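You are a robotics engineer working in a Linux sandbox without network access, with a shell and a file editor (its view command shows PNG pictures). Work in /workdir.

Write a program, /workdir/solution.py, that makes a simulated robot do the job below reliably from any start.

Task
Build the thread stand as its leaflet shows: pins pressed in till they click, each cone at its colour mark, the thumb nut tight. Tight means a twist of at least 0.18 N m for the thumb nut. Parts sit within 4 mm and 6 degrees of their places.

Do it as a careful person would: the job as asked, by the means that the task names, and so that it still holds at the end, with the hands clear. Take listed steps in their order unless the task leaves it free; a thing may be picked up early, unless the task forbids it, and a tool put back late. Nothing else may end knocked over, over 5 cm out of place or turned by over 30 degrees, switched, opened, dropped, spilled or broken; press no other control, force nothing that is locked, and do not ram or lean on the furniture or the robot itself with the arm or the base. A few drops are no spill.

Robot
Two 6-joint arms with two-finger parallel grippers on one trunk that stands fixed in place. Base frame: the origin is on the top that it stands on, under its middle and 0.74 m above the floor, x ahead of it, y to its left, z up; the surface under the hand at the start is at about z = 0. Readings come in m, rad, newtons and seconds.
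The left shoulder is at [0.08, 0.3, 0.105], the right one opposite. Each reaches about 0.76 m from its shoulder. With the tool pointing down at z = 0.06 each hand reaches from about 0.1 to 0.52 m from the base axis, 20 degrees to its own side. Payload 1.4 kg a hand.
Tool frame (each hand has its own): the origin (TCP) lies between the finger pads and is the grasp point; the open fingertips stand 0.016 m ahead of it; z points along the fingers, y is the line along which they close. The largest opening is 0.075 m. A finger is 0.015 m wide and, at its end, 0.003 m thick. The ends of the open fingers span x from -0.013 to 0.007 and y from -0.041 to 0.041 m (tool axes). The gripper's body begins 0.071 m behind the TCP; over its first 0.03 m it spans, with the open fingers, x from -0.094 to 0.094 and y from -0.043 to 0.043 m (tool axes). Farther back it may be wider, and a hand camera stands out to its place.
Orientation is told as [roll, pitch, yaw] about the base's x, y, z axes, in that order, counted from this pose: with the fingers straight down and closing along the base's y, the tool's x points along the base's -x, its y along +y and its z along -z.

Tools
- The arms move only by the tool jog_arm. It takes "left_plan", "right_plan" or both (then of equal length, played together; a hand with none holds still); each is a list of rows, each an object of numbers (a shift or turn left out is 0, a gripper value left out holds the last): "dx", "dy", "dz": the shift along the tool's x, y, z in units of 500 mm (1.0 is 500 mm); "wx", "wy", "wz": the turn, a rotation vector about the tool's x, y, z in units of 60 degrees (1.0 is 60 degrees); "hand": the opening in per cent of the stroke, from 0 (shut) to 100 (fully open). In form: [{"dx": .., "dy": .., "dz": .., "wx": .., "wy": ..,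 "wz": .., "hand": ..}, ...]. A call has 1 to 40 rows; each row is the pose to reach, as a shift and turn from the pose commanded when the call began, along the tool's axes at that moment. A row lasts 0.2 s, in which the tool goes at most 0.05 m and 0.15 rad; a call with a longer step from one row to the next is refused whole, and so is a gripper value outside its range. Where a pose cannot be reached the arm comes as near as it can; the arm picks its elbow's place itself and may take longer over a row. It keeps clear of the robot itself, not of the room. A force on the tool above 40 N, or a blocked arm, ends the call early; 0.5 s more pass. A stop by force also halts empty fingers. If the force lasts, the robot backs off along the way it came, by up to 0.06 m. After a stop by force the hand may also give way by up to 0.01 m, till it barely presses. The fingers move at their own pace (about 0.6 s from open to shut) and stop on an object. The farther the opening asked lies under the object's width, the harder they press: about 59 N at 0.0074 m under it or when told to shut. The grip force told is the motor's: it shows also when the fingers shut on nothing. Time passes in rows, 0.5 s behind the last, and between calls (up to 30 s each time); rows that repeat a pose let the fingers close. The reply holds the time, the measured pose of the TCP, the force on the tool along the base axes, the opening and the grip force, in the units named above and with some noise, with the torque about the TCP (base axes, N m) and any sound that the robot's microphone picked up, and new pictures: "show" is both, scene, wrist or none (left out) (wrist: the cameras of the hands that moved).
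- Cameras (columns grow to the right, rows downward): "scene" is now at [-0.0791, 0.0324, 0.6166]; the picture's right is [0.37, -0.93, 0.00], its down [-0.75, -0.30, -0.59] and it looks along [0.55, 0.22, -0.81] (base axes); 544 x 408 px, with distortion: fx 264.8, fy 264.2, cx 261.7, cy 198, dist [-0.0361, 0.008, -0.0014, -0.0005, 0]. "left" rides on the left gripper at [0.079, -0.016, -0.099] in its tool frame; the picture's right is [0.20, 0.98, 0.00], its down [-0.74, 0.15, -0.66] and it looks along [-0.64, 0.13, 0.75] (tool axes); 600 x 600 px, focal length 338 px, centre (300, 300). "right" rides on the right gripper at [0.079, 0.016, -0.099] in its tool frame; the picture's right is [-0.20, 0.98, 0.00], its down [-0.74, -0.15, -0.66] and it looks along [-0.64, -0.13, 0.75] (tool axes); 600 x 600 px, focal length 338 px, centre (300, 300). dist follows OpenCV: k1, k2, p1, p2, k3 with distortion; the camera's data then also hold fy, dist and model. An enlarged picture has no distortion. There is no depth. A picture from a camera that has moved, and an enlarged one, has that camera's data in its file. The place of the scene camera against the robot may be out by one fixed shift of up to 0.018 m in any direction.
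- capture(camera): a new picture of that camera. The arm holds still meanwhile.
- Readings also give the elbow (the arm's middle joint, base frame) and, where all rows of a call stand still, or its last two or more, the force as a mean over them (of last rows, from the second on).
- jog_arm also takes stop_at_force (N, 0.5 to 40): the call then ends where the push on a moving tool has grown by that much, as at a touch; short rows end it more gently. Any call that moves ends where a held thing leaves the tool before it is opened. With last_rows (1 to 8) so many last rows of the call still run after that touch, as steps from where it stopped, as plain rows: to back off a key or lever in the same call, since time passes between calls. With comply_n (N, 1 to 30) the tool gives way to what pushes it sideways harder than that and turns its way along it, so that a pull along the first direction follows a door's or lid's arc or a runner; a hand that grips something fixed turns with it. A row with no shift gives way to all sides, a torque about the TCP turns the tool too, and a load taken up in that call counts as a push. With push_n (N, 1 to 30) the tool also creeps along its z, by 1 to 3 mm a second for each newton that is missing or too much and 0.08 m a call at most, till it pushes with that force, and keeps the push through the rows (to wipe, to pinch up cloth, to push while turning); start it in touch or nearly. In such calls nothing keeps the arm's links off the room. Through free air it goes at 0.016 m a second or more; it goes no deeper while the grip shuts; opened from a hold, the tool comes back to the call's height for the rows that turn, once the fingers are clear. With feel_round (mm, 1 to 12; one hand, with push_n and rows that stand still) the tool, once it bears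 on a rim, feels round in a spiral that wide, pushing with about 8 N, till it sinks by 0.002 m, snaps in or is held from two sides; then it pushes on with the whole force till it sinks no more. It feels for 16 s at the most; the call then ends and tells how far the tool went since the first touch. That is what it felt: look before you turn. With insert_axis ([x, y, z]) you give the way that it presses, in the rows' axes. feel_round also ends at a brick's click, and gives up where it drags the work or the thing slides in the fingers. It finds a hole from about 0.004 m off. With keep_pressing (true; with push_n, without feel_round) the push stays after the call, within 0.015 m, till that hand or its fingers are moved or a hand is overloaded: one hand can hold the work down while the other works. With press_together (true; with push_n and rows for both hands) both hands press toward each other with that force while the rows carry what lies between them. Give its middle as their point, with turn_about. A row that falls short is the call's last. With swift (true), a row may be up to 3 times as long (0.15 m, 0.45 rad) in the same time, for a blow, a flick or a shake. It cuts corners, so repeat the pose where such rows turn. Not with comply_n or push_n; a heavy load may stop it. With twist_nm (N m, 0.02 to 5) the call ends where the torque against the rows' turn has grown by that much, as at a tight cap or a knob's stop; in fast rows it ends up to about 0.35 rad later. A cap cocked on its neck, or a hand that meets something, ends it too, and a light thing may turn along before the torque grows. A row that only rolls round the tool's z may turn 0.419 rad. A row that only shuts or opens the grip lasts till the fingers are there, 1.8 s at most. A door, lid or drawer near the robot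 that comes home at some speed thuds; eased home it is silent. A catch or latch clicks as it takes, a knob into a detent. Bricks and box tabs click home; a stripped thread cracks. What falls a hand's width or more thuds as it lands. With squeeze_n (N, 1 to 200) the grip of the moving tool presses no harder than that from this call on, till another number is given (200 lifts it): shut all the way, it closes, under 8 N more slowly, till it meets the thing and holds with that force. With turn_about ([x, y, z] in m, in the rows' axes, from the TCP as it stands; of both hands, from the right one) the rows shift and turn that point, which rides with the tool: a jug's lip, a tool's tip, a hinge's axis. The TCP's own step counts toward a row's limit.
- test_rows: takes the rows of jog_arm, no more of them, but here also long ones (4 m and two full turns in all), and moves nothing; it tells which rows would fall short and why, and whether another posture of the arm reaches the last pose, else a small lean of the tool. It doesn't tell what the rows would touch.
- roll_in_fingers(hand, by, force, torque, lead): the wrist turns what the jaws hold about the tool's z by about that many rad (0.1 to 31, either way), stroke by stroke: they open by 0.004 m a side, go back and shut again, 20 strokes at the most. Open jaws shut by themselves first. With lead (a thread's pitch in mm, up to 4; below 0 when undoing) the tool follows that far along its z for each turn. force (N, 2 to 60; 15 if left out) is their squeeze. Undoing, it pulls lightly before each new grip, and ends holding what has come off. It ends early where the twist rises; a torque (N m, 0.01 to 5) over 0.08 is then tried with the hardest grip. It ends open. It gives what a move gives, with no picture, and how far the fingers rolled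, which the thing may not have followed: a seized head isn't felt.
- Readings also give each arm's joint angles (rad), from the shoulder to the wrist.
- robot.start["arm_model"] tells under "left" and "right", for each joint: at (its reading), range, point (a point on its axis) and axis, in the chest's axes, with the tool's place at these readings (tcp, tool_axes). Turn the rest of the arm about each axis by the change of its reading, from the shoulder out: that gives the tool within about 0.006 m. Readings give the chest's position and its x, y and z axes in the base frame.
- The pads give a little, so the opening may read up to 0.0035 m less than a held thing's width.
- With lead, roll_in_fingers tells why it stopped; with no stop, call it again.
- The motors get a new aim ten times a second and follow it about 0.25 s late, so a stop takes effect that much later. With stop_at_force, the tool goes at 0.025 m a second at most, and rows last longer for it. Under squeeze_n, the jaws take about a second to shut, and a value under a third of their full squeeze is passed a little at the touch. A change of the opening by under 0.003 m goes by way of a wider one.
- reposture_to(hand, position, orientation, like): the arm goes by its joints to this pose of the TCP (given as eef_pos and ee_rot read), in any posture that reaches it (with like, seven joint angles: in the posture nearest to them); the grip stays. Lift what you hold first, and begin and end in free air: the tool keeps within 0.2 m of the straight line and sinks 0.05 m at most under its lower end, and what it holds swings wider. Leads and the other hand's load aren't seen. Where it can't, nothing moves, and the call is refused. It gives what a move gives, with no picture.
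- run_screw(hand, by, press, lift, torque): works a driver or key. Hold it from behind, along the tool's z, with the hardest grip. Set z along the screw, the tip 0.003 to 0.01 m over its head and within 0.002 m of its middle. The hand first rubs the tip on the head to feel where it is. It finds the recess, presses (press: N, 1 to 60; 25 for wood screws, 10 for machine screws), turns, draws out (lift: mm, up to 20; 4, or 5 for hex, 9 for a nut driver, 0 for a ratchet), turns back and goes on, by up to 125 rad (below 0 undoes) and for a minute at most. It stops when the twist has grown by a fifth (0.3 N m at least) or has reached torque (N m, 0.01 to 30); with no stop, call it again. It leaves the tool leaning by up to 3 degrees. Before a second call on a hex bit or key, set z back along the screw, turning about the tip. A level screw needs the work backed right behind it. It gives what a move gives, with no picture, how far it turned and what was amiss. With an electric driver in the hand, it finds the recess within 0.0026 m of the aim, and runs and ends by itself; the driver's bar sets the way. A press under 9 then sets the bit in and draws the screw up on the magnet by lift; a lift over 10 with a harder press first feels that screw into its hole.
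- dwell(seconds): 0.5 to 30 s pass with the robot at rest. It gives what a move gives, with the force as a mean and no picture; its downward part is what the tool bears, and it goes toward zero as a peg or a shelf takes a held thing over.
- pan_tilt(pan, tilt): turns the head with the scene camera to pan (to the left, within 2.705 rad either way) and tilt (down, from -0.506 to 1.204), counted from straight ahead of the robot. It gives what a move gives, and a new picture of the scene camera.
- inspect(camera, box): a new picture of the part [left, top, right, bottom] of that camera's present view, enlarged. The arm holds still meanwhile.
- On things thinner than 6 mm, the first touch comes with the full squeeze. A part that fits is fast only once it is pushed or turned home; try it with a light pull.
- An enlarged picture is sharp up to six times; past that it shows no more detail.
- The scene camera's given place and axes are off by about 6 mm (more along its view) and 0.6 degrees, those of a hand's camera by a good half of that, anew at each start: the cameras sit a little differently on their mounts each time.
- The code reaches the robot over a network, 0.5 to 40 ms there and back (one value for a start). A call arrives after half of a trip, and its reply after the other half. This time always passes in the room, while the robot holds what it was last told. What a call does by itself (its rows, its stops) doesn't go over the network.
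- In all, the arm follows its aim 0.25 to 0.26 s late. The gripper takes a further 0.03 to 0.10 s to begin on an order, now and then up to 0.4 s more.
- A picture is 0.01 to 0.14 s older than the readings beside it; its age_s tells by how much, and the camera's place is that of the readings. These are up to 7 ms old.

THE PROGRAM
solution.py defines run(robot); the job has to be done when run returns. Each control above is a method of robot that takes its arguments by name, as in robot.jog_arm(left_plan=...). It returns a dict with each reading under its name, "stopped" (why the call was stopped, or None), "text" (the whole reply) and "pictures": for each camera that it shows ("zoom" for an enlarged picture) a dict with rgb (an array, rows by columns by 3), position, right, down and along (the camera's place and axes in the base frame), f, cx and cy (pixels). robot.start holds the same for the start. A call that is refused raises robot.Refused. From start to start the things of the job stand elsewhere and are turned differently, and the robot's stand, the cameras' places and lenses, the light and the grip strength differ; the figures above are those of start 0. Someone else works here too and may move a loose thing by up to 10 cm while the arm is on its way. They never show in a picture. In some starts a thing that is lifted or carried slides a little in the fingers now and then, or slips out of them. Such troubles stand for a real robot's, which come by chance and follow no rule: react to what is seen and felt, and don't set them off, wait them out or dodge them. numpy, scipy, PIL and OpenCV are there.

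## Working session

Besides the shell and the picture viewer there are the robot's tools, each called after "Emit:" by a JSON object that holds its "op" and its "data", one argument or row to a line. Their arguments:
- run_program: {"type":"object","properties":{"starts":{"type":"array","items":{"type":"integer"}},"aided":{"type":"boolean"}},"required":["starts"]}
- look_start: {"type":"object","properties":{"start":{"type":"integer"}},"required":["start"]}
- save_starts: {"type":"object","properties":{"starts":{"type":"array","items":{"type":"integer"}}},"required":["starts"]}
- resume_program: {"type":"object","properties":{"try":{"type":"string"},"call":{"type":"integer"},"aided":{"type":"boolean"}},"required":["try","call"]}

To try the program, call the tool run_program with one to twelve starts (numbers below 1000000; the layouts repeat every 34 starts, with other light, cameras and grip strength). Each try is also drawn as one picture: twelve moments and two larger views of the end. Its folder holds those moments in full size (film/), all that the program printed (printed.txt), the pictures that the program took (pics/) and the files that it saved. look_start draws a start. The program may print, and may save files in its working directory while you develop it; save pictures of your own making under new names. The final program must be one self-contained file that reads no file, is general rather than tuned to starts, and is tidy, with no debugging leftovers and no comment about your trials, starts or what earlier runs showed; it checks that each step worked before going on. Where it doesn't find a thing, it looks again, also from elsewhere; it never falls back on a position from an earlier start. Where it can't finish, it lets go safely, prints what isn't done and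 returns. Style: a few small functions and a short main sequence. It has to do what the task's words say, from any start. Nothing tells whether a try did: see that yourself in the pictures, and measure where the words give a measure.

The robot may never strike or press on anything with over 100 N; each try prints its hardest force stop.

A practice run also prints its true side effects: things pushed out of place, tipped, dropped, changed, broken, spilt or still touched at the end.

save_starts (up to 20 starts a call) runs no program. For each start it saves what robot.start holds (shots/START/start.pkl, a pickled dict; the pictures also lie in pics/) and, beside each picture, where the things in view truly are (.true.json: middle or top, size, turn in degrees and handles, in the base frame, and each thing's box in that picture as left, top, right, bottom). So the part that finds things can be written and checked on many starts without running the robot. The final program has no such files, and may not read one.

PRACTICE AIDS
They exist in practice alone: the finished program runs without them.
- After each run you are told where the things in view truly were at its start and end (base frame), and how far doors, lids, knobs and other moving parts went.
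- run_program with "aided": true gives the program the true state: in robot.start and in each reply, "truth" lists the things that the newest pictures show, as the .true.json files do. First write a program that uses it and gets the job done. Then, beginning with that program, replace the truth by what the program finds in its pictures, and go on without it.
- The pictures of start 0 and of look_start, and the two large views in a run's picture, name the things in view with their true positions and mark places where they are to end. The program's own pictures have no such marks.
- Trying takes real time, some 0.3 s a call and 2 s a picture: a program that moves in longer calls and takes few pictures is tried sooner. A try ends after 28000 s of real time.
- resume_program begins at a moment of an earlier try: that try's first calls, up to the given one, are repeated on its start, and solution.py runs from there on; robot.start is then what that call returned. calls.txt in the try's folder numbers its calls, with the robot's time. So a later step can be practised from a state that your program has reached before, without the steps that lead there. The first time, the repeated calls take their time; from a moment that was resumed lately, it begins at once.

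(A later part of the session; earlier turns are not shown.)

```bash
cd /workdir && cat src/45_arm.py src/50_grips.py
```

```text
# ---------------------------------------------------------------- moving an arm

DROOP = np.array([0, 0.17, 0.17, 0.13, 0, 0])
RUN_UP = np.array([12, 12, 12, 20, 20, 20]) * 1e-3
STIFFNESS = np.array([80, 80, 80, 10, 10, 10])
TUCKED = np.array([0, -0.6, 2.0, 1.42, 0, 0])
RAISED = np.array([0, 0.3, 0.85, 1.3, 0, 0])
PARKED = {hand: np.array([-0.5 * side, -0.7, 1.62, 0.5, 0, 1.5 * side]) for hand, side in SIDE.items()}
LINKS, FINGERS = len(LINK_RADII), 2 * len(FINGER_BALLS)
PADDING = np.repeat([0.012, 0, 0.004], [LINKS, FINGERS, len(BODY_BALLS) + len(CAMERA_BALLS)])


def friction(hand, q):
    """How far the joints trail their command, which grows with the weight that they bear."""
    return ([7.5, 10, 10, 20, 18, 14] + abs(weight_torques(*chain(hand, q))) * [0, 2.1, 2.1, 6, 3, 0]) * 1e-3


def ball_gaps(centres, radii, others, other_radii):
    squares = (centres ** 2).sum(-1)[..., None] + (others ** 2).sum(-1)[..., None, :]
    squares -= 2 * centres @ np.swapaxes(others, -1, -2)
    return (np.sqrt(np.maximum(squares, 0)) - radii[:, None] - other_radii).min((-1, -2))


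def clearance(world, hand, q, solids, width=None, load=None):
    """For many motor angles, how far the arm and its load keep from the solids, the table and the robot itself.

    After trouble, some of the margin round the robot is left to its own guard.
    """
    centres, radii = world.balls(hand, q, width, load)
    radii[:len(PADDING)] += PADDING
    outer, slack = centres[:, 4:], 0.003 * min(world.troubles, 3)
    gaps = [distance(outer, solids), distance(outer, GUARDED[hand]) + slack, outer[..., 2] - world.heap_height(outer)]
    own = ball_gaps(centres[:, LINKS:], radii[LINKS:], centres[:, :7], LINK_RADII[:7]) - 0.002 + slack
    return np.minimum((np.min(gaps, axis=0) - radii[4:]).min(-1), own)


def row_lengths(hand, path):
    """The steps of a path of joint angles, as shares of the longest row."""
    poses = forward(hand, path)
    steps = six(inv(poses[:-1]) @ poses[1:])
    return np.max([norm(steps[:, :3], axis=1) / 0.05, norm(steps[:, 3:], axis=1) / 0.15,
                   abs(np.diff(path, axis=0)).max(1) / 0.2], axis=0)


def subdivided(path, counts):
    counts = np.broadcast_to(counts, len(path) - 1)
    return np.vstack([path[:1]] + [np.linspace(a, b, n + 1)[1:] for a, b, n in zip(path, path[1:], counts)])


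def timed(hand, path, speed):
    """Joint angles row by row along a path, at a share of the top speed, with a soft start and end."""
    path = subdivided(np.array(path), 12)
    times = np.r_[0, np.cumsum(row_lengths(hand, path) / speed + 1e-9)]
    ticks = np.arange(int(min(times[-1] + 2.6, 2 * times[-1] + 1)))
    gone = np.r_[0, np.cumsum(np.minimum(np.minimum(ticks + 0.9, ticks[::-1] + 0.4) / 2, 1))]
    return np.transpose([np.interp(gone / gone[-1] * times[-1], times, joint) for joint in path.T])


def route(world, hand, start, goal, gaps):
    """Motor angles on a short free way from start to goal, by a road map whose roads are tested as they are needed."""
    ends = np.array([start, goal])
    end_gaps = gaps(ends)

    def free(a, b):
        path = np.linspace(a, b, int(3 * row_lengths(hand, np.linspace(a, b, 6)).sum()) + 4)
        eased = np.minimum(end_gaps - 0.002, 0.5 * end_gaps) + 0.03 * abs(path[:, None] - ends).max(-1)
        needed = np.minimum(eased.min(1), 0.022)
        return (leeway(path).min() > min(0.03, leeway(ends).min() - 0.01)
                and all((gaps(path[k::3]) > needed[k::3]).all() for k in range(3)))

    if free(start, goal):
        return ends
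    random = world.random
    raised = shifted(forward(hand, np.repeat(ends, 150, axis=0)), random.normal(0.05 * UP, 0.035, (300, 3)))
    middles = np.linspace(start, goal, 300) + random.normal(size=(300, 6)) * [0.3, 0.3, 0.3, 0.4, 0.3, 0.4]
    middles[:, 1:4] += random.random((300, 1)) * ([-0.1, 1.5, 0.9] - middles[:, 1:4])
    stops = np.vstack([inverse(hand, raised @ nudge(random.normal(size=(300, 6)) * np.repeat([0, 0.2], 3))), middles])
    stops = stops[leeway(stops) > 0.06]
    stops = np.vstack([ends, random.permutation(stops[gaps(stops) > 0.026])[:110]])
    costs = norm((stops[:, None] - stops) * [1.5, 1.5, 1.2, 1, 1, 1], axis=-1) ** 1.15 + 0.15
    tested = set()
    for _ in range(700):
        before, way = dijkstra(costs, indices=1, return_predecessors=True)[1], [0]
        while way[-1] > 1 or len(way) == 1:
            way.append(before[way[-1]])
        if way[-1] < 0:
            break
        for a, b in zip(way, way[1:]):
            if (a, b) not in tested and not free(stops[a], stops[b]):
                costs[a, b] = costs[b, a] = np.inf
                costs[:, [a, b]] += 0.08
                break
            tested.add((a, b))
        else:
            return stops[way]
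    raise Failed(f"no free way for the {hand} arm")


class Arm:
    """One arm. Its joints trail their command by their friction, so the command leads by what was last needed."""

    def __init__(self, world, hand):
        self.world, self.robot, self.hand = world, world.robot, hand
        self.command, self.leads = self.q.copy(), {way: way - DROOP for way in (-1, 1)}
        self.heard, self.twist, self.mishaps = "", 0.0, []

    @property
    def q(self):
        return self.world.joints[self.hand]

    @property
    def tool(self):
        return self.world.tool(self.hand)

    @property
    def width(self):
        return self.world.widths[self.hand]

    @property
    def load(self):
        return next((part for part in self.world.parts if part.parent == self.hand), None)

    def jog(self, rows, **options):
        """Runs some rows, and tells why the arm was stopped, if it was."""
        try:
            reply = self.world.note(self.robot.jog_arm(**{self.hand + "_plan": rows}, **options))
        except self.robot.Refused as refusal:
            self.relax()
            raise Failed(f"a move of the {self.hand} arm was refused: {refusal}") from refusal
        self.heard += str(reply.get("heard") or "")
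        self.twist = reply[self.hand + "_ft_torque"][2]
        if reply["stopped"] or any("out of reach" in key for key in reply):
            self.relax()
        return reply["stopped"]

    def relax(self):
        """Makes the present pose the commanded one."""
        T = forward(self.hand, self.q)
        self.command = self.q.copy()
        try:
            angles = Rotation.from_matrix(T[:3, :3] @ DOWN).as_euler("xyz")
            self.world.note(self.robot.reposture_to(hand=self.hand, position=T[:3, 3].tolist(), orientation=angles.tolist()))
        except self.robot.Refused:
            pass

    def play(self, commands, **options):
        """Sends joint angles as rows, and fails where the arm is stopped."""
        path = np.vstack([self.command, np.clip(commands, LOWEST, HIGHEST)])
        path = subdivided(path, (row_lengths(self.hand, path) / 0.95).astype(int) + 1)[1:]
        for piece in np.array_split(path, (len(path) - 1) // 40 + 1):
            steps = six(inv(forward(self.hand, self.command)) @ forward(self.hand, piece)) / np.repeat([0.5, 60 * DEG], 3)
            self.command = piece[-1]
            reason = self.jog([dict(zip(("dx", "dy", "dz", "wx", "wy", "wz"), step)) for step in steps.tolist()], **options)
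            if reason:
                raise Stopped(reason.split(";")[0])

    def follow(self, *legs, learn=True, force=np.zeros(3), **options):
        """Follows legs (motor angles, speed) in one go. Each joint's command leads the way in which it last went."""
        path = [self.q]
        for stops, speed in legs:
            path += list(timed(self.hand, [path[-1], *stops], speed)[1:])
        ways, turned, commands = np.zeros(6, int), path[0], []
        for before, q, drag in zip(path, path[1:], friction(self.hand, path)[1:]):
            turning = (abs(q - before) > 2e-4) & (np.sign(q - before) != ways)
            ways, turned = np.where(turning, np.sign(q - before), ways), np.where(turning, before, turned)
            lead = drag * (self.leads[1] * (1 + ways) + self.leads[-1] * (1 - ways)) / 2 + self.bend(q, force, TIP)
            commands += [before + lead, q + lead] if turning.any() and abs(q - before).max() < 0.03 else [q + lead]
        self.play(commands, **options)
        for way in (-1, 1) if learn else ():
            lead = way * np.clip(way * (self.command - self.q) / friction(self.hand, self.q), 0.25, 2.2)
            trust = np.clip(norm((forward(self.hand, path[-1]) - forward(self.hand, self.q))[:3, 3]) / 0.003, 0.5, 1)
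            self.leads[way] = self.leads[way] + trust * (way * (path[-1] - turned) > 0.008) * (lead - self.leads[way])

    def motors(self, T):
        q = self.world.belief.motors(self.hand, T)
        if leeway(q).min() < -0.01:
            raise Failed(f"out of the {self.hand} arm's reach")
        return q

    def slide(self, T, speed=0.25, **options):
        """Takes the tool straight to a pose."""
        self.follow((self.motors(between(self.tool, T, np.linspace(0, 1, 7)[1:])), speed), **options)

    def approach(self, start, T, speed=0.06, **options):
        """Goes straight from start to T, after a run-up that leaves every joint on a known side of its friction."""
        path = self.motors(between(start, T, np.linspace(0, 1, 7)))
        back = path[0] - np.where(path[1] - path[0] > -3e-4, RUN_UP, -RUN_UP)
        self.follow(([back], 0.2))
        self.follow((path[:1], 0.06), (path[1:], speed), **options)

    def miss(self, T, tip=(0, 0, 0)):
        return point(T, tip) - point(self.tool, tip)

    def travel(self, goal, opening=None):
        """Goes to motor angles round all that is in the way."""
        world, other, part = self.world, OTHER[self.hand], self.load
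        solids, other_arm = world.solids(self.hand, part), world.balls(other, world.joints[other])
        load = part and np.c_[carry(world.belief.own(part), part.balls[:, :3]), part.balls[:, 3]]
        bulky = np.r_[:LINKS, LINKS:len(other_arm[1]):4, -1]

        def gaps(q):
            apart = ball_gaps(*world.balls(self.hand, q, None, load), other_arm[0][bulky], other_arm[1][bulky] + 0.02)
            return np.minimum(apart, clearance(world, self.hand, q, solids, None, load))

        if abs(goal - self.q).max() > 0.03:
            self.follow((route(world, self.hand, self.q, goal, gaps)[1:], 0.65 if part else 0.85), learn=False)
        if abs(goal - self.q).max() > 0.04:
            self.relax()
        if abs(goal - self.q).max() > 0.12:
            raise Failed(f"the {self.hand} arm doesn't get there")
        if opening is not None and abs(opening - self.width) > 0.003:
            self.open(opening)

    def open(self, width):
        self.jog([{"hand": float(min(100 * width / STROKE, 100))}])

    def shut(self, force):
        self.jog([{"hand": 0}], squeeze_n=force)

    def withdraw(self, gap):
        """Opens the fingers by a gap and draws them back."""
        self.relax()
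        self.open(self.width + 0.002 + gap)
        path = self.world.belief.motors(self.hand, between(self.tool, backed(self.tool), np.linspace(0, 1, 7)))
        self.follow((np.clip(path, LOWEST, HIGHEST), 0.2), learn=False)

    def bend(self, q, force, tip):
        """How far the commands must lead for a force at a point of the tool's frame."""
        true = q + self.world.belief.joint_error(self.hand, q)
        return jacobian(self.hand, true).T @ np.r_[force, np.cross(forward(self.hand, true)[:3, :3] @ tip, force)] / STIFFNESS

    def push(self, T, force, tip, shakes=4):
        """Holds the tool at a pose and pushes with a force at a point of its frame, shaking the friction off."""
        aim = self.motors(T) + self.bend(self.motors(T), force, tip)
        shaking = np.outer((-1) ** np.arange(shakes), friction(self.hand, aim) * [0.9, 0.9, -0.9, 0.9, -0.9, 0.9]).repeat(2, axis=0)
        self.play(np.vstack([np.linspace(self.command, aim, 3 + int(norm(force) / 5))[1:], aim + shaking, aim]))


def use(world, hand):
    """An arm, after the other has gone out of its way."""
    other = world.arms[OTHER[hand]]
    if not other.load:
        other.travel(PARKED[other.hand])
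    return world.arms[hand]


def park(world):
    for hand in sorted(SIDE, key=lambda hand: -world.tool(hand)[2, 3]):
        world.arms[hand].travel(PARKED[hand])


# ---------------------------------------------------------------- choosing how to hold a part

TIP, PAD = np.array([-0.001, 0, 0.01]), np.array([-0.002, 0, 0.004])
Grip = namedtuple("Grip", "pose width cost taken", defaults=[False])


def grips(place, leans, best_lean, width, cost=0.0, axes=np.eye(3), pad=TIP):
    """Tool poses in a part's frame, with the pads about a place (mm) and the fingers leaning by these degrees."""
    return [Grip(pose(np.multiply(place, MM), axes @ turn(1, -lean * DEG) @ DOWN) @ pose(-pad), width * MM,
                 cost + min(((lean - best_lean) / 45) ** 2, 2)) for lean in leans]


def all_round(step):
    return [*range(-180, -60, 20), *range(-60, 61, step), *range(80, 180, 20)]


GRIPS = {
    "pin": grips(68 * UP, range(-30, 76, 10), 25, 8, pad=PAD) + grips(40 * UP, all_round(30), 25, 8, 3),
    "dish": grips(11.5 * UP, all_round(12), 25, 58) + grips(14 * UP, range(-36, 61, 12), 25, 58, 2),
    "holder": grips(9.5 * UP, all_round(12), 20, 34.5) + grips(13 * UP, range(-36, 61, 12), 20, 34.5, 1.5)
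              + [grip for side in (1, -1) for grip in grips((0, 3 * -side, 20), [0], 0, 40, 4, turn(0, side * np.pi / 2))],
    "cone": grips(80 * UP, range(-84, 85, 12), 25, 40) + grips(50 * UP, all_round(15), 0, 44, 0.6)
            + grips(27 * UP, all_round(30), 0, 47, 3),
    "mast": [grip for width, axes in ((12, np.eye(3)), (16, turn(2, np.pi / 2)))
             for height, cost, pad in ((170, 0, PAD), (140, 0.2, PAD), (95, 1, TIP))
             for grip in grips(height * UP, range(-108, 109, 12), 50, width, cost, axes, pad)],
    "bar": [grip for x, cost in ((0, 0), (-35, 0.3), (-70, 1.5), (70, 2.5))
            for grip in grips((x, 0, 3), range(-32, 49, 8), 25, 18, cost)]
           + [grip for x, cost in ((28, 0), (-60, 1.5)) for side in (1, -1)
              for grip in grips((x, 0, 4), range(-30, 31, 15), 0, 8, cost, turn(0, side * np.pi / 2), PAD)],
    "nut": grips(11.5 * UP, all_round(15) + [22, 38, 70], 30, 28),
}
BAR_ENDS = grips((-112, 0, 3), range(-48, 85, 12), 40, 18) + [
    grip for side in (1, -1) for grip in grips((-112, 0, 4), range(-45, 46, 15), 0, 8, 1, turn(0, side * np.pi / 2), PAD)]
SPINS = {"mast": 2, "bar": 2}
SQUEEZE = {"pin": 200, "dish": 25, "holder": 30, "cone": 30, "mast": 200, "bar": 200, "nut": 200}
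TAKING_GAP, NARROW_GAP, LEAVING_GAP, LIFT, BACK_OFF = 0.024, 0.009, 0.014, 0.035, 0.045


def backed(T, length=BACK_OFF):
    """The tool drawn back from a grip."""
    return shifted(T, length * unit(0.35 * (UP - T[..., 2:3, 1] * T[..., :3, 1]) - T[..., :3, 2]))


def spins(part, count=24):
    """The turns about its axis that leave a part looking the same."""
    count = SPINS.get(part.kind, count)
    return spin(np.arange(count) * 2 * np.pi / count)


def posture_costs(q, least_room=0.045):
    """What it costs to go through a few postures (first axis), for many such runs."""
    room = leeway(q).min(0)
    return np.where(room > least_room, 0.04 / np.maximum(room - 0.02, 0.01) + (q[0, ..., 4:] ** 2) @ [0.4, 0.12], np.inf)


def hold_costs(world, part, hand, tools, grip, gap, rise, solids, watched=None):
    """What each of these tool poses costs: the fingers, opened by a gap, must get in or out, and the part must rise.

    Postures in which something went wrong cost more, and after repeated trouble less room will do.
    """
    q = world.belief.motors(hand, np.array([tools, backed(tools, BACK_OFF / 2), backed(tools),
                                            shifted(tools, UP * rise / 2), shifted(tools, UP * rise)]))
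    least_room, least_gap = (0.015, -0.003) if grip.taken else (0.04, -0.0015) if world.troubles > 1 else (0.06, 0.0005)
    costs = posture_costs(q, least_room) + sum(2 * np.exp(-6 * ((q[1] - at) ** 2).sum(1)) for at in world.arms[hand].mishaps)
    at = np.flatnonzero(np.isfinite(costs))
    if len(at):
        with_part = np.concatenate([solids, placed(part.solids, tools[0] @ inv(grip.pose))])
        opened = clearance(world, hand, q[:3, at].reshape(-1, 6), with_part, min(grip.width + gap, STROKE))
        risen = clearance(world, hand, q[3:, at].reshape(-1, 6), solids, grip.width)
        gaps = np.r_[opened, risen].reshape(5, -1)
        costs[at] += np.where(gaps.min(0) > least_gap, grip.cost + (0.002 / np.maximum(gaps, 0.001)).sum(0), np.inf)
        if watched is not None:
            centres, radii = world.balls(hand, q[4, at], grip.width)
            costs[at] += 0.8 * (sight_gap(world.camera("scene")[:3, 3], watched[None], centres, radii)[:, 0] < 0.006)
    return costs


def choices(world, part, hand):
    """The grip that a hand has on a part, or those with which it may take it."""
    if part.parent == hand:
        return [Grip(inv(world.belief.own(part)), world.widths[hand] + 0.002, 0, True)]
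    return GRIPS[part.kind]


def ways_to_hold(world, part, hand, T, gap, rise, watched=None, among=None):
    """For each grip of a part that is at T, or turned in a way that looks the same: the least cost and its tool pose."""
    turned, solids, ways = T @ spins(part, 24 + 10 * min(world.troubles, 4)), world.solids(hand, part), []
    for grip in among or choices(world, part, hand):
        costs = hold_costs(world, part, hand, turned @ grip.pose, grip, gap, rise, solids, watched)
        ways.append((costs.min(), turned[costs.argmin()] @ grip.pose))
    return [np.array(column) for column in zip(*ways)]
```

```bash
cd /workdir && cat src/55_finding.py
```

```text
# ---------------------------------------------------------------- finding things

# Hue (degrees) and its leeway, the range of saturation, and the range of brightness against the table's.
PAINT = {"yellow": (48, 12, 0.62, 1, 0.3, 9), "green": (130, 35, 0.4, 1, 0.12, 9), "red": (356, 13, 0.55, 1, 0.2, 9),
         "blue": (225, 20, 0.45, 1, 0.2, 9), "holder": (0, 180, 0, 0.6, 0, 0.45), "bar": (0, 180, 0, 0.6, 0, 0.5),
         "dish": (0, 180, 0, 0.3, 0.7, 9), "nut": (36, 12, 0.68, 1, 0.2, 9), "wood": (31, 14, 0.3, 0.75, 0.4, 9),
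         "base": (225, 50, 0.08, 0.45, 0.35, 0.95), "table": (0, 180, 0, 0.22, 0.5, 9),
         "pin": (0, 180, 0, 1, 0, 9), "mast": (0, 180, 0, 1, 0, 9)}
TILTS = {"cone": (0, 94, 72, 48, 20), "holder": (0, 100, 180, 30), "dish": (0, 180, 20), "nut": (0, 90, 180, 30),
         "pin": (91.5,), "mast": (90,), "bar": (0,)}


def painted(hsv, paint):
    hue, leeway_, low, high, dim, bright = PAINT[paint]
    return ((abs(wrap(hsv[..., 0] - hue, 360)) <= leeway_) & (hsv[..., 1] >= low) & (hsv[..., 1] <= high)
            & (hsv[..., 2] >= dim) & (hsv[..., 2] <= bright))


def top_view(world, views, height, *but):
    """The colours of the work area as seen from above, right for things at this height; NaN where it is hidden."""
    points = GRID.reshape(-1, 3) + height * UP
    hsv, off_centre = np.full(points.shape, np.nan), np.full(len(points), np.inf)
    for view in views:
        pixels = view.pixels(carry(inv(world.belief.camera(view)), points))
        off = norm(pixels - view.centre, axis=1)
        better = world.in_sight(view, *but)(points) & (off < off_centre)
        hsv[better], off_centre[better] = view.colours(pixels[better]), off[better]
    return hsv.reshape(GRID.shape)


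def best_stamp(layers, yaws):
    """The level pose at which oblongs (mask, weight, x, y, half x, half y; mm) cover most of their masks."""
    offsets = np.moveaxis(np.mgrid[-55:56, -55:56], 0, -1) * CELL / MM
    best = (-np.inf, None)
    for yaw in yaws:
        local, score = offsets @ turn(2, yaw)[:2, :2], 0
        for mask, weight, *oblong in layers:
            stamp = (abs(local - oblong[:2]) <= oblong[2:]).all(-1).astype("f4")
            score += weight * cv2.filter2D(mask.astype("f4"), -1, stamp / stamp.sum(), borderType=cv2.BORDER_CONSTANT)
        if score.max() > best[0]:
            best = (score.max(), pose(GRID.reshape(-1, 3)[score.argmax()], turn(2, yaw)))
    return best[1]


def find_slab(world, views, part):
    """Finds the base or one of the two wooden boards."""
    hsv = top_view(world, views, 0.016, part)
    wood = painted(hsv, "wood") & (ground(world, GRID) == 0)
    if part.kind == "base":
        marks = np.any([painted(hsv, colour) for colour in THREAD], axis=0) & ~wood
        layers = [(marks, 0.25, x / MM, MARK_Y / MM, 18, 8) for x in HOLES]
        layers += [(painted(hsv, "base"), 1, 0, 8, 160, 40), (marks, -1, 0, 8, 160, 40)]
        T = best_stamp(layers, np.arange(0, 360, 4) * DEG)
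    elif part.kind == "rack":
        T = best_stamp([(wood, 1, 0, 0, 145, 125), (painted(hsv, "bar"), 0.4, 0, 102, 140, 9)], np.arange(-6, 7, 2) * DEG)
    else:
        T = best_stamp([(wood, 1, 0, 0, 130, 125), (painted(hsv, "table"), -1, 0, 0, 130, 125)], np.arange(-6, 7, 2) * DEG)
    return confirm(world, views, world.add(part, T, [9, 9, 0.05, 0.02, 0.02, 2]), 0.55)


def confirm(world, views, part, least_share):
    """Keeps a newly entered part only if a view shows it there."""
    if max([world.measure(view, part, least_share=least_share) or 0 for view in views]) >= least_share:
        return True
    world.lose(part)
    return False


def stances(part):
    """The poses in which a part may stand, lie or lean on a level plane, with its middle over the origin."""
    yaws, turns = turn(2, np.arange(0, 360, 18 if part.size < 0.07 else 6) * DEG), []
    for angle in TILTS[part.kind]:
        some = yaws[:30] if part.kind == "bar" else yaws[:1] if angle % 180 == 0 else yaws[::2] if angle < 40 else yaws
        turns += list(some @ turn(0, angle * DEG))
    poses = pose(R=np.array(turns)) @ pose(-part.middle)
    return shifted(poses, -np.outer((carry(poses, part.balls[:, :3])[..., 2] - part.balls[:, 3]).min(1), UP))


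def ground(world, places):
    """The height of the table, a board or the base under places."""
    heights = np.zeros(places.shape[:-1])
    for kind, top in (("board", BOARD_TOP), ("rack", RACK_TOP), ("base", BASE_TOP)):
        for slab in world.all(kind):
            heights[distance(places * [1, 1, 0] + 0.002 * UP, placed(slab.solids, world.where(slab))) < 0] = top
    return heights


def may_show(view, part, pixels, scale):
    """Which pixels have a part's colour, and edges around them; scale is in pixels a metre."""
    def around(mask, size):
        return view.at(cv2.blur(mask.astype("f4"), (int(size * scale) + 1,) * 2), pixels)

    coloured, edges = painted(view.hsv, part.colour or part.kind), np.hypot(*np.gradient(view.tones(1)[..., 1])) > 0.025
    if part.kind in ("dish", "pin", "mast"):
        return (around(coloured, 0.03) > 0.7) & (around(edges, 0.02) > 0.04) & (around(edges, 0.05) > 0.06)
    return (around(coloured, 0.015) > 0.6) & (around(coloured, 0.1) < 0.7)


def guesses(world, view, part, near):
    """Poses at which a view may show a part, each with a score."""
    camera, in_sight, resting = world.belief.camera(view), world.in_sight(view), stances(part)
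    places = GRID.reshape(-1, 3).copy()
    places = places if near is None else places[norm(places[:, :2] - near[:2], axis=1) < 0.8 * part.size]
    places[:, 2] = ground(world, places) + point(resting[0], part.middle)[2]
    places = places[in_sight(places)]
    local = carry(inv(camera), places)
    likely = may_show(view, part, view.pixels(local), view.f / np.median(np.r_[local[:, 2], 0.5]))
    places, found = places[likely], []
    patches = np.unique((places[:, :2] // 0.06) @ [100, 1], return_inverse=True)[1]
    for patch in (places[patches == k] for k in np.unique(patches)):
        reach, rays, tried = 0.0022 * view.f / norm(patch[0] - camera[:3, 3]), patch - camera[:3, 3], []
        for stance in resting:
            rise = point(stance, part.middle)[2]
            middles = patch + rays * (rise - point(resting[0], part.middle)[2]) / rays[:, 2:]
            middles += rays * (ground(world, middles) + rise - middles[:, 2])[:, None] / rays[:, 2:]
            poses = shifted(stance, middles - rise * UP)
            T = inv(camera) @ poses[len(poses) // 2]
            rows = part.edges(inv(T)[:3, 3])
            rows = rows[::len(rows) // 60 + 1]
            scores = edge_scores(view, rows, traced(view, T, rows)[1], inv(camera) @ poses, reach)
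            tried.append((scores.max(), poses[scores.argmax()]))
        found.append(sorted(tried, key=lambda each: -each[0])[:3] + tried[:1])
    return found


def judged(world, view, part, T):
    """Fits a part that is guessed at T to a view. Gives how well edges and colour then match, and the fitted pose."""
    camera, in_sight = world.belief.camera(view), world.in_sight(view)

    def edges_at(seen):
        rows = part.edges(inv(seen)[:3, 3])
        return rows[in_sight(carry(camera @ seen, rows[:, :3]))]

    fit = fit_edges(view, edges_at, inv(camera) @ T, spread(resting_doubt(T), pose(part.middle, T[:3, :3].T)))
    if fit is None:
        return 0, T
    eye = inv(fit.pose)[:3, 3]
    if part.kind == "dish" and abs(unit(eye)[2]) < 0.45:
        return 0, T
    match = fit.share * min(1, len(edges_at(fit.pose)) / len(part.edges(eye)) / 2 + 0.55)
    outline = KINDS[part.kind][0](eye, part.colour)[0]
    outline = outline[in_sight(carry(camera @ fit.pose, outline[:, :3]))]
    if part.kind in ("cone", "holder", "nut", "bar") and len(outline):
        pixels, normals = traced(view, fit.pose, outline)
        inside, outside = (painted(view.colours(pixels + side * normals * view.f / fit.pose[2, 3]), part.colour or part.kind)
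                           for side in (0.003, -0.003))
        match *= min(1, 0.2 + inside.mean()) * (1 - 0.5 * outside.mean())
    return match, camera @ fit.pose


def resting_doubt(T):
    return [5, 5, 1, 1.5, 1.5, 5] if abs(T[2, 2]) > 0.99 else [6, 6, 6, 7, 7, 8]


def matches(world, views, part, count, near=None):
    """The best places of a part in some views: how well each matches, the pose there, and the view."""
    found, fitted = [(each[0][0], view, each) for view in views for each in guesses(world, view, part, near)], []
    for _, view, each in sorted(found, key=lambda entry: -entry[0])[:count]:
        place = point(each[0][1], part.middle)
        if near is not None or not any(match > 0.9 and norm(point(T, part.middle) - place) < 0.02 for match, T, _ in fitted):
            fits = [judged(world, view, part, T) for _, T in each]
            fitted.append(max(((match + 0.2 * (tilt(T) < 0.1), T, view) for match, T in fits), key=lambda fit: fit[0]))
    return sorted(fitted, key=lambda entry: -entry[0])


def settle(world, part):
    """Takes in that a loose part touches the ground, unless it plainly lies on something else."""
    def lowest():
        centres = carry(world.where(part), part.balls[:, :3])
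        return pose(UP * (centres[:, 2] - part.balls[:, 3] - under).min())

    under = ground(world, carry(world.where(part), part.balls[:, :3]))
    T, H = world.belief.linearise(lowest, part)
    if abs(T[2, 3]) < 0.007:
        world.belief.update(H[2:3], -T[2:3, 3], np.eye(1) / 0.0008 ** 2)


def look_closely(world, view, part, place):
    """Enters a part if a close look shows it near a place. The first view has to do where the close one is blocked."""
    close = world.look(view.name, place, part.size + 0.05)
    for other in world.parts:
        if distance(place, placed(other.solids, world.where(other))) < 0.03:
            world.measure(close, other, least_share=0.7)
    before, now = (world.in_sight(each)(place + 0.8 * part.size * ring(8)).sum() for each in (view, close))
    for match, T, best in matches(world, [close, view] if now < before else [close], part, 4, place)[:1]:
        if match > 0.66 and confirm(world, [best], world.add(part, T, np.multiply(resting_doubt(T), [3, 3, 1, 1, 1, 1])), 0.6):
            settle(world, part)
    return part in world.parts


def find_loose(world, views, parts):
    """Finds some parts that look alike, as far as the views show them. Those not found get a doubtful place as a clue."""
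    model, parts, doubtful = parts[0], list(parts), []
    for match, T, view in matches(world, views, model, 6 + 5 * len(parts)):
        place = point(T, model.middle)
        if parts and match > 0.35 and distance(place, world.solids()) > 0.002 and all(norm(place - at) > 0.015 for at in doubtful):
            if match > 0.5 and look_closely(world, view, parts[-1], place):
                parts.pop()
            else:
                doubtful.append(place)
    world.clues.update(zip(parts, doubtful))


def find_at(world, views, name, carrier, T, doubt, least_share):
    """Looks whether a missing part of this name sits at a place on another."""
    part, there = next((part for part in missing(world) if part.name == name), None), world.where(carrier) @ T
    if part and all(norm((world.where(other) - there)[:3, 3]) > 0.02 for other in world.all(part.kind)):
        if confirm(world, views, world.add(part, T, doubt, carrier), least_share) and world.belief.own(part)[2, 3] < T[2, 3] - 0.004:
            world.lose(part)


def missing(world):
    return [part for part in world.kit if part not in world.parts]


def note_heaps(world, views):
    """Maps the colourful things on the table that don't belong to the job, as low heaps."""
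    hsv, raised = top_view(world, views, 0.0), ground(world, GRID) > 0
    colourful = (hsv[..., 1] > 0.3) & ~raised
    for colour in [part.colour for part in missing(world) if part.colour]:
        colourful &= ~painted(hsv, colour)
    covered, bare = (cv2.morphologyEx(mask.astype("u1"), cv2.MORPH_OPEN, np.ones((size, size))) > 0
                     for mask, size in ((colourful, 7), (painted(hsv, "table") | raised, 5)))
    world.covered, world.bare = covered | world.covered & ~bare, bare | world.bare & ~covered
    to_covered, to_bare = (cv2.distanceTransform((~mask).astype("u1"), cv2.DIST_L2, 3) for mask in (world.covered, world.bare))
    world.heaps = np.clip(0.02 + 2 * CELL * (np.minimum(to_bare, 12) - to_covered), 0, 0.055)


def find(world, views):
    """Finds the parts that are not known, as far as the views show them."""
    for part in missing(world):
        if part.kind not in GRIPS:
            find_slab(world, views, part)
    for rack in world.all("rack"):
        for kind, T in [("pin", pose(place)) for place in RACK_PINS] + [("mast", pose(RACK_MAST, turn(2, np.pi / 2)))]:
            find_at(world, views, kind, rack, T, [0.3, 0.3, 0.3, 0.7, 0.7, 1], 0.5)
        find_at(world, views, "bar", rack, pose(RACK_BAR), [4, 3, 0.3, 0.3, 0.1, 1.5], 0.5)
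    for seat in world.seats:
        if seat.visited:
            find_at(world, views, seat.name, seat.support, seat.local, [1, 1, 3, 1.5, 1.5, 3], 0.65)
    for name in dict.fromkeys(part.name for part in missing(world) if part.kind in GRIPS):
        find_loose(world, views, [part for part in missing(world) if part.name == name])
    note_heaps(world, views)


def lookouts(world, hand):
    """Free postures in which a hand's camera looks down at the table, each with the camera's pose."""
    q = np.array([posture + [swing * SIDE[hand], 0, 0, 0, 0, roll] for posture in (TUCKED, RAISED)
                  for swing in np.arange(-1.6, 1.7, 0.4) for roll in (-1.8, -0.9, 0, 0.9, 1.8)])
    q += world.random.uniform(-1, 1, q.shape) * [0.2, 0, 0, 0, 0, 0.15]
    q = q[clearance(world, hand, q, world.solids(hand)) > 0.03]
    return [] if world.arms[hand].load else zip(q, world.belief.tool(hand, q) @ world.mounts[hand])


def framed(world, hand, local):
    """Which points, given in the frame of a hand's camera, lie in its picture clear of the fingers."""
    picture = world.view(hand, world.pictures[hand])
    shares = picture.pixels(local) / picture.size
    return ((shares > 0.08) & (shares < [0.92, 0.45])).all(-1)


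def shown(world, hand, camera, spots, solids):
    """Which spots the camera of a hand would show from a pose."""
    good = framed(world, hand, carry(inv(camera), spots))
    good[good] = ~hidden(camera[:3, 3], spots[good], solids, 0.004)
    return good


def watch(world, hand, place, *but):
    """Brings the camera of a free hand to where it sees a place from a new side. Tells whether it can."""
    q = world.random.uniform([-1.4, -0.9, 0.7, -0.2, -0.9, -1.8], [1.4, 0.9, 2.6, 1.4, 0.9, 1.8], (15000, 6))
    q[:, 0] += heading(place - shoulder(hand))
    cameras = world.belief.tool(hand, q) @ world.mounts[hand]
    spots, rays = place + 0.012 * np.vstack([ring(4) / 2, UP]), cameras[:, :3, 3] - place
    former = unit(np.array([world.camera(name)[:3, 3] for name in ("scene", OTHER[hand])]) - place)
    costs = abs(norm(rays, axis=1) - 0.2) + (unit(rays) @ former.T) ** 2 @ [0.3, 0.1] + q[:, 4:] ** 2 @ [0.1, 0.03]
    likely = (leeway(q) > 0.1) & framed(world, hand, carry(inv(cameras), spots)).all(1)
    busy, screens, solids = world.balls(OTHER[hand], world.joints[OTHER[hand]]), world.solids(*but), world.solids(hand)
    for k in sorted(np.flatnonzero(likely), key=costs.__getitem__):
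        if (shown(world, hand, cameras[k], spots, screens).all() and sight_gap(place + rays[k], spots, *busy).min() > 0
                and min(ball_gaps(*world.balls(hand, q[k]), *busy) / 2, clearance(world, hand, q[k:k + 1], solids)[0]) > 0.032):
            with suppress(Failed):
                world.arms[hand].travel(q[k])
                return True
            break
    return False


def take_bearings(world, hand):
    """A whole view of a hand's camera, in which the fingers and the slabs tell how the arm's readings are off."""
    view = world.look(hand)
    if world.widths[hand] > 0.07:
        world.measure_fingers(view)
    for slab in world.all("base") + world.all("rack") + world.all("board"):
        world.measure(view, slab)
    return view


def overview(world):
    """Looks for the missing parts with the head's camera."""
    park(world)
    views = [world.look("scene", np.array([x, y, 0.03]), 0.2) for y in (0.66, 0.33, 0, -0.33, -0.66) for x in (0.18, 0.45)]
    views += [world.look("scene", seat.at()[:3, 3], 0.15) for seat in world.seats if seat.visited and not seat.filled]
    find(world, views)
    return views


def nearest_hand(place):
    return "left" if place[1] > 0 else "right"


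def search(world):
    """Looks for the missing parts: with the head's camera, then with the hands' at clues and at what has been seen least."""
    world.clues.clear()
    views = overview(world) if missing(world) else []
    for part, place in list(world.clues.items()):
        with suppress(Failed):
            hand = nearest_hand(place)
            if part in missing(world) and not use(world, hand).load and watch(world, hand, place):
                find(world, [take_bearings(world, hand)])
    if not missing(world):
        return
    spots, solids = GRID[::5, ::5].reshape(-1, 3) + 0.025 * UP, world.solids()
    spots = spots[(norm(abs(spots) - shoulder("left"), axis=1) < 0.62) & (distance(spots, solids) > 0.005)]
    around = (spots[:, None] + 0.02 * ring(4)).reshape(-1, 3)
    unseen = np.where(np.any([world.in_sight(view)(around).reshape(-1, 4).all(1) for view in views], axis=0), 0.03, 1)
    unseen *= np.exp(-((spots[:, 1] - np.mean([0] + [world.middle(part)[1] for part in world.parts])) / 0.55) ** 2)
    posts = [(hand, q, shown(world, hand, camera, spots, solids)) for hand in SIDE for q, camera in lookouts(world, hand)]
    for _ in range(10):
        if missing(world) and posts:
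            hand, q, good = posts.pop(np.argmax([unseen @ good for _, _, good in posts]))
            with suppress(Failed):
                use(world, hand).travel(q)
                find(world, [take_bearings(world, hand)])
                unseen[good] *= 0.03
```

```bash
cd /workdir && cat src/60_handling.py
```

```text
# ---------------------------------------------------------------- taking parts

def lost(world, part):
    """Strikes a part from those that are known, and gives the failure to raise."""
    if part.parent in SIDE:
        world.add(part, world.where(part), [20] * 6)
    world.lose(part)
    return Failed(f"the {part.name} is not where it was")


def straying(world, part):
    """Covariance of a move that a part may have made unseen: in the fingers, in its seat or over the table."""
    if part.parent in SIDE:
        return spread([4, 0.4, 4, 1, 7, 1], inv(world.belief.own(part)) @ pose(PAD))
    if world.base in stack(part.parent):
        return spread([0, 0, 0 if part.fitted else 8, 1.2, 1.2, 1.2])
    level = pose(part.middle, world.where(part)[:3, :3].T)
    return spread([7, 7, 3, 3, 3, 5] if part.kind in GRIPS else [5, 5, 0, 0, 0, 2], level)


def stack(part):
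    """A part after those that carry it."""
    return stack(part.parent) + [part] if isinstance(part, Part) else []


def sight(world, camera, part, beside=None, place=None, radius=None):
    """Measures a part, one beside it and those that carry them in a new picture. Gives the shares of their edges found."""
    view = world.look(camera, world.middle(part) if place is None else place, radius or part.size + 0.035)
    parts = stack(beside) + stack(part.parent)
    parts += [bar for bar in world.all("bar") if bar.parent in parts and bar.fitted and bar is not part] + [part]
    shares = {each: world.measure(view, each, straying(world, each)) for each in parts}
    if part.parent is None and (shares[part] or 0) > 0.5:
        note_heaps(world, [view])
    return shares


def seen(world, hand, part):
    """Measures a part with a hand's camera and, unless that shows it well, with the head's."""
    share = sight(world, hand, part)[part] or 0
    if share < 0.65 or part.size > 0.1:
        share = max(share, sight(world, "scene", part)[part] or 0)
    return share >= 0.5


def grasp(world, arm, part, grip, gap):
    """Shuts the fingers on a part, which they centre and square, and checks that they hold it."""
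    T = inv(arm.tool) @ world.where(part)
    arm.shut(SQUEEZE[part.kind])
    if not -0.0055 < arm.width - grip.width < 0.004:
        arm.withdraw(gap + max(grip.width - arm.width, 0))
        raise Failed(f"the fingers missed the {part.name}")
    turns = spins(part, 360)
    errors = six(T @ turns @ grip.pose)
    anchor = nudge(errors[norm(errors[:, 3:], axis=1).argmin()] * [1, 0, 1, 0, 1, 0]) @ inv(grip.pose)
    world.belief.put(part, anchor, [1.5, 0.6, 1.5, 0.8, 2, 0.8], arm.hand, inv(anchor) @ pose(PAD))
    part.astray = part.fitted = False


def check_hold(world, arm, part):
    if arm.width < 0.003:
        raise lost(world, part)


def reach_for(world, arm, part, tool, opening):
    """Brings the open fingers round a part by sight. Tells False if things don't lie as the reach was planned for."""
    held = inv(world.where(part)) @ tool
    arm.travel(arm.motors(backed(tool)), opening)
    for _ in range(3):
        if not seen(world, arm.hand, part):
            raise Failed(f"the {part.name} can't be seen") if part.parent in SIDE else lost(world, part)
        goal = world.where(part) @ held
        move = six(inv(tool) @ goal)
        fingers = carry(goal, hand_balls(arm.hand, arm.width)[:, :3])
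        sunk = (world.heap_height(fingers) > np.maximum(fingers[:, 2], 0.005)).any()
        if part.parent not in SIDE and (norm(move[:3]) > 0.008 or norm(move[3:]) > 8 * DEG or sunk):
            return False
        arm.approach(backed(goal, 0.038), backed(goal, 0.02), 0.1)
        if seen(world, arm.hand, part) and norm(arm.miss(backed(world.where(part) @ held, 0.02))) < 0.008:
            goal = world.where(part) @ held
            arm.slide(goal, 0.08, learn=False)
            if 0.003 < norm(arm.miss(goal)) < 0.0065:
                arm.push(goal, np.zeros(3), TIP)
            if norm(arm.miss(goal)) < 0.0035:
                return True
        arm.slide(backed(goal))
    raise Failed(f"the fingers don't get round the {part.name}")


def lift_of(world, part):
    """How far a part must rise to be free, as it may sit on a pin or the mast, or in the socket."""
    low = world.where(part)[:3, 3]
    tops = [point(world.where(spike), 2 * spike.middle) for spike in world.all("pin") + world.all("mast") if spike.fitted]
    tops.append(point(world.where(world.base), SOCKET_TOP * UP))
    return max([LIFT] + [top[2] - low[2] + 0.02 for top in tops if norm((top - low)[:2]) < 0.015])


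def ways_to_take(world, part, hand):
    """For each grip: the cost of taking a part with it, the tool's pose, and the gap that the open fingers leave."""
    if part.parent in SIDE:
        return np.array([0 if part.parent == hand else np.inf]), None, None
    ways = [ways_to_hold(world, part, hand, world.where(part), gap, lift_of(world, part)) for gap in (TAKING_GAP, NARROW_GAP)]
    narrow = ways[1][0] + 2 < ways[0][0]
    return (np.where(narrow, ways[1][0] + 2, ways[0][0]), np.where(narrow[:, None, None], ways[1][1], ways[0][1]),
            np.where(narrow, NARROW_GAP, TAKING_GAP))


def take(world, hand, part, later_costs):
    """Picks a part up with the grip that costs least, now and later."""
    arm = use(world, hand)
    for _ in range(4):
        if part.parent == hand:
            return
        costs, tools, gaps = ways_to_take(world, part, hand)
        best = (costs + later_costs).argmin()
        grip, rise = GRIPS[part.kind][best], lift_of(world, part)
        if not np.isfinite((costs + later_costs)[best]):
            break
        if reach_for(world, arm, part, tools[best], grip.width + gaps[best]):
            grasp(world, arm, part, grip, gaps[best])
            arm.slide(shifted(arm.tool, rise * UP), 0.15, learn=False)
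            check_hold(world, arm, part)
            seen(world, hand, part)
            return
    raise Failed(f"found no way to take the {part.name}")


# ---------------------------------------------------------------- changing the grip: by the table, or from hand to hand

def resting_places(world, part, hand, wanted):
    """Free places for a part, from which a hand can take it with a wanted grip, each with the cost of that."""
    spots = np.random.default_rng(0).permutation(np.mgrid[0.1:0.39:0.02, -0.6:0.61:0.02, 0:1].reshape(3, -1).T)
    spots[:, 2] = ground(world, spots)
    level = (ground(world, spots[:, None] + (part.size + 0.012) * ring(12)) == spots[:, 2:]).all(1)
    room = distance(spots + 0.005 * UP, world.solids(part, *world.all("rack"), *world.all("board")))
    level &= world.heap_height(spots[:, None] + (part.size + 0.03) * ring(12)).max(1) == 0
    far = norm((spots[:, None] - [shoulder(hand), shoulder(OTHER[hand])])[..., :2], axis=-1)
    merit = np.minimum(room, 0.11) - 0.3 * abs(far - 0.36).mean(1) - 9 * (~level | (room < part.size + 0.02) | (far[:, 0] > 0.58))
    picked = []
    while len(picked) < 8 and merit.max() > -1:
        picked.append(spots[merit.argmax()])
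        merit[norm(spots - picked[-1], axis=1) < 0.09] = -9
    flat = [T for T in stances(part) if tilt(T) < 0.1 or abs(tilt(T) - 1.65) < 0.15]
    for poses in ([shifted(flat[0], spot) for spot in picked], [shifted(T, spot) for T in flat[1::len(flat) // 7 + 1] for spot in picked[:4]]):
        yield [(retaking_cost(world, part, T, wanted), T) for T in poses]


def retaking_cost(world, part, T, wanted):
    return min((ways_to_hold(world, part, hand, T, TAKING_GAP, LIFT, among=GRIPS[part.kind])[0] + wanted[hand]).min()
               if np.isfinite(wanted[hand]).any() else np.inf for hand in SIDE)


def ways_to_put(world, part, hand, places):
    """For each grip: the least cost of putting a part at one of some places, and the tool's pose."""
    costs, tools = zip(*(ways_to_hold(world, part, hand, T, LEAVING_GAP, LIFT) for _, T in places))
    costs = np.array(costs) + [[cost] for cost, _ in places]
    return costs.min(0), np.array(tools)[costs.argmin(0), np.arange(costs.shape[1])]


def put_down(world, arm, part, places):
    costs, tools = ways_to_put(world, part, arm.hand, places)
    if not np.isfinite(costs[0]):
        raise Failed(f"found no place for the {part.name}")
    place = tools[0] @ world.belief.own(part)
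    arm.travel(arm.motors(shifted(tools[0], LIFT * UP)))
    check_hold(world, arm, part)
    sight(world, arm.hand, part)
    sight(world, "scene", part)
    tool = place @ inv(world.belief.own(part))
    arm.approach(shifted(tool, 0.03 * UP), shifted(tool, 0.014 * UP), 0.1)
    arm.slide(shifted(tool, -0.003 * UP), 0.06, learn=False)
    check_hold(world, arm, part)
    world.add(part, place, [4, 4, 1, 1, 1, 5])
    arm.withdraw(LEAVING_GAP)
    if not seen(world, arm.hand, part):
        raise lost(world, part)


def by_table(world, part, hand, wanted):
    """Puts a part where it can be taken with a wanted grip. Tells False if there is no such way."""
    for places in resting_places(world, part, hand, wanted):
        places = [place for place in places if np.isfinite(place[0])]
        costs = ways_to_put(world, part, hand, places)[0] if places else np.inf
        if np.isfinite(costs + ways_to_take(world, part, hand)[0]).any():
            take(world, hand, part, costs)
            put_down(world, world.arms[hand], part, places)
            return True
    return False


def meetings(world, part, hand, wanted):
    """For each grip of the giving hand, the ways to hand a part over: cost, its pose, the taker's grip and tool."""
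    random, other = np.random.default_rng(0), OTHER[hand]
    poses = nudge(random.normal([0.26, 0, 0.26, 0, 0, 0], [0.05, 0.07, 0.05, 0.9, 0.9, 0], (3000, 6)))
    poses = poses @ spin(random.uniform(-np.pi, np.pi, 3000)) @ pose(-part.middle)
    points = carry(poses, part.balls[:, :3])
    poses = poses[np.minimum(distance(points, world.solids(part)), points[..., 2]).min(1) > 0.06]

    def costs_of(side, held):
        return posture_costs(inverse(side, np.array([poses @ held, backed(poses @ held)])), 0.2)

    def balls_of(side, held, width):
        balls = hand_balls(side, width)
        return carry(held, balls[:, :3]), balls[:, 3]

    takers = [(GRIPS[part.kind][k], held, wanted[k] + costs_of(other, held) + 0.4 * tilt(poses) ** 2)
              for k in np.argsort(wanted)[:10] if np.isfinite(wanted[k]) for held in spins(part, 8) @ GRIPS[part.kind][k].pose]
    for grip in choices(world, part, hand):
        giving, giver, ways = costs_of(hand, grip.pose), balls_of(hand, grip.pose, grip.width + LEAVING_GAP / 2), []
        for taking, held, costs in takers:
            gap = min(ball_gaps(*giver, *balls_of(other, held, taking.width + more)) for more in (0, TAKING_GAP))
            ways += [(giving[m] + costs[m] + 0.012 / gap, poses[m], taking, held) for m in np.argsort(giving + costs)[:3]
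                     if gap > 0.005 and np.isfinite(giving[m] + costs[m])]
        yield sorted(ways, key=lambda way: way[0])


def by_hand(world, part, hand, wanted):
    """Passes a part to the other hand, which takes it with a wanted grip. Tells False if there is no such way."""
    giver, taker = world.arms[hand], world.arms[OTHER[hand]]
    costs = np.array([ways[0][0] if ways else np.inf for ways in meetings(world, part, hand, wanted[taker.hand])])
    if not np.isfinite(costs + ways_to_take(world, part, hand)[0]).any():
        return False
    take(world, hand, part, costs)
    for _, T, grip, held in next(meetings(world, part, hand, wanted[taker.hand])):
        q = {hand: giver.motors(T @ inv(world.belief.own(part))), taker.hand: taker.motors(T @ held)}
        (ours, our_radii), (theirs, their_radii) = (world.balls(side, q[side]) for side in q)
        apart = min(ball_gaps(ours[:LINKS], LINK_RADII, theirs, their_radii), ball_gaps(theirs[:LINKS], LINK_RADII, ours, our_radii))
        if min(apart, *(clearance(world, side, q[side][None], world.solids(side, part))[0] for side in q)) > 0.025:
            giver.travel(q[hand])
            check_hold(world, giver, part)
            seen(world, hand, part)
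            reach_for(world, taker, part, world.where(part) @ held, grip.width + TAKING_GAP)
            grasp(world, taker, part, grip, TAKING_GAP)
            giver.withdraw(LEAVING_GAP)
            check_hold(world, taker, part)
            seen(world, taker.hand, part)
            return True
    raise Failed(f"found no place to hand the {part.name} over")
```

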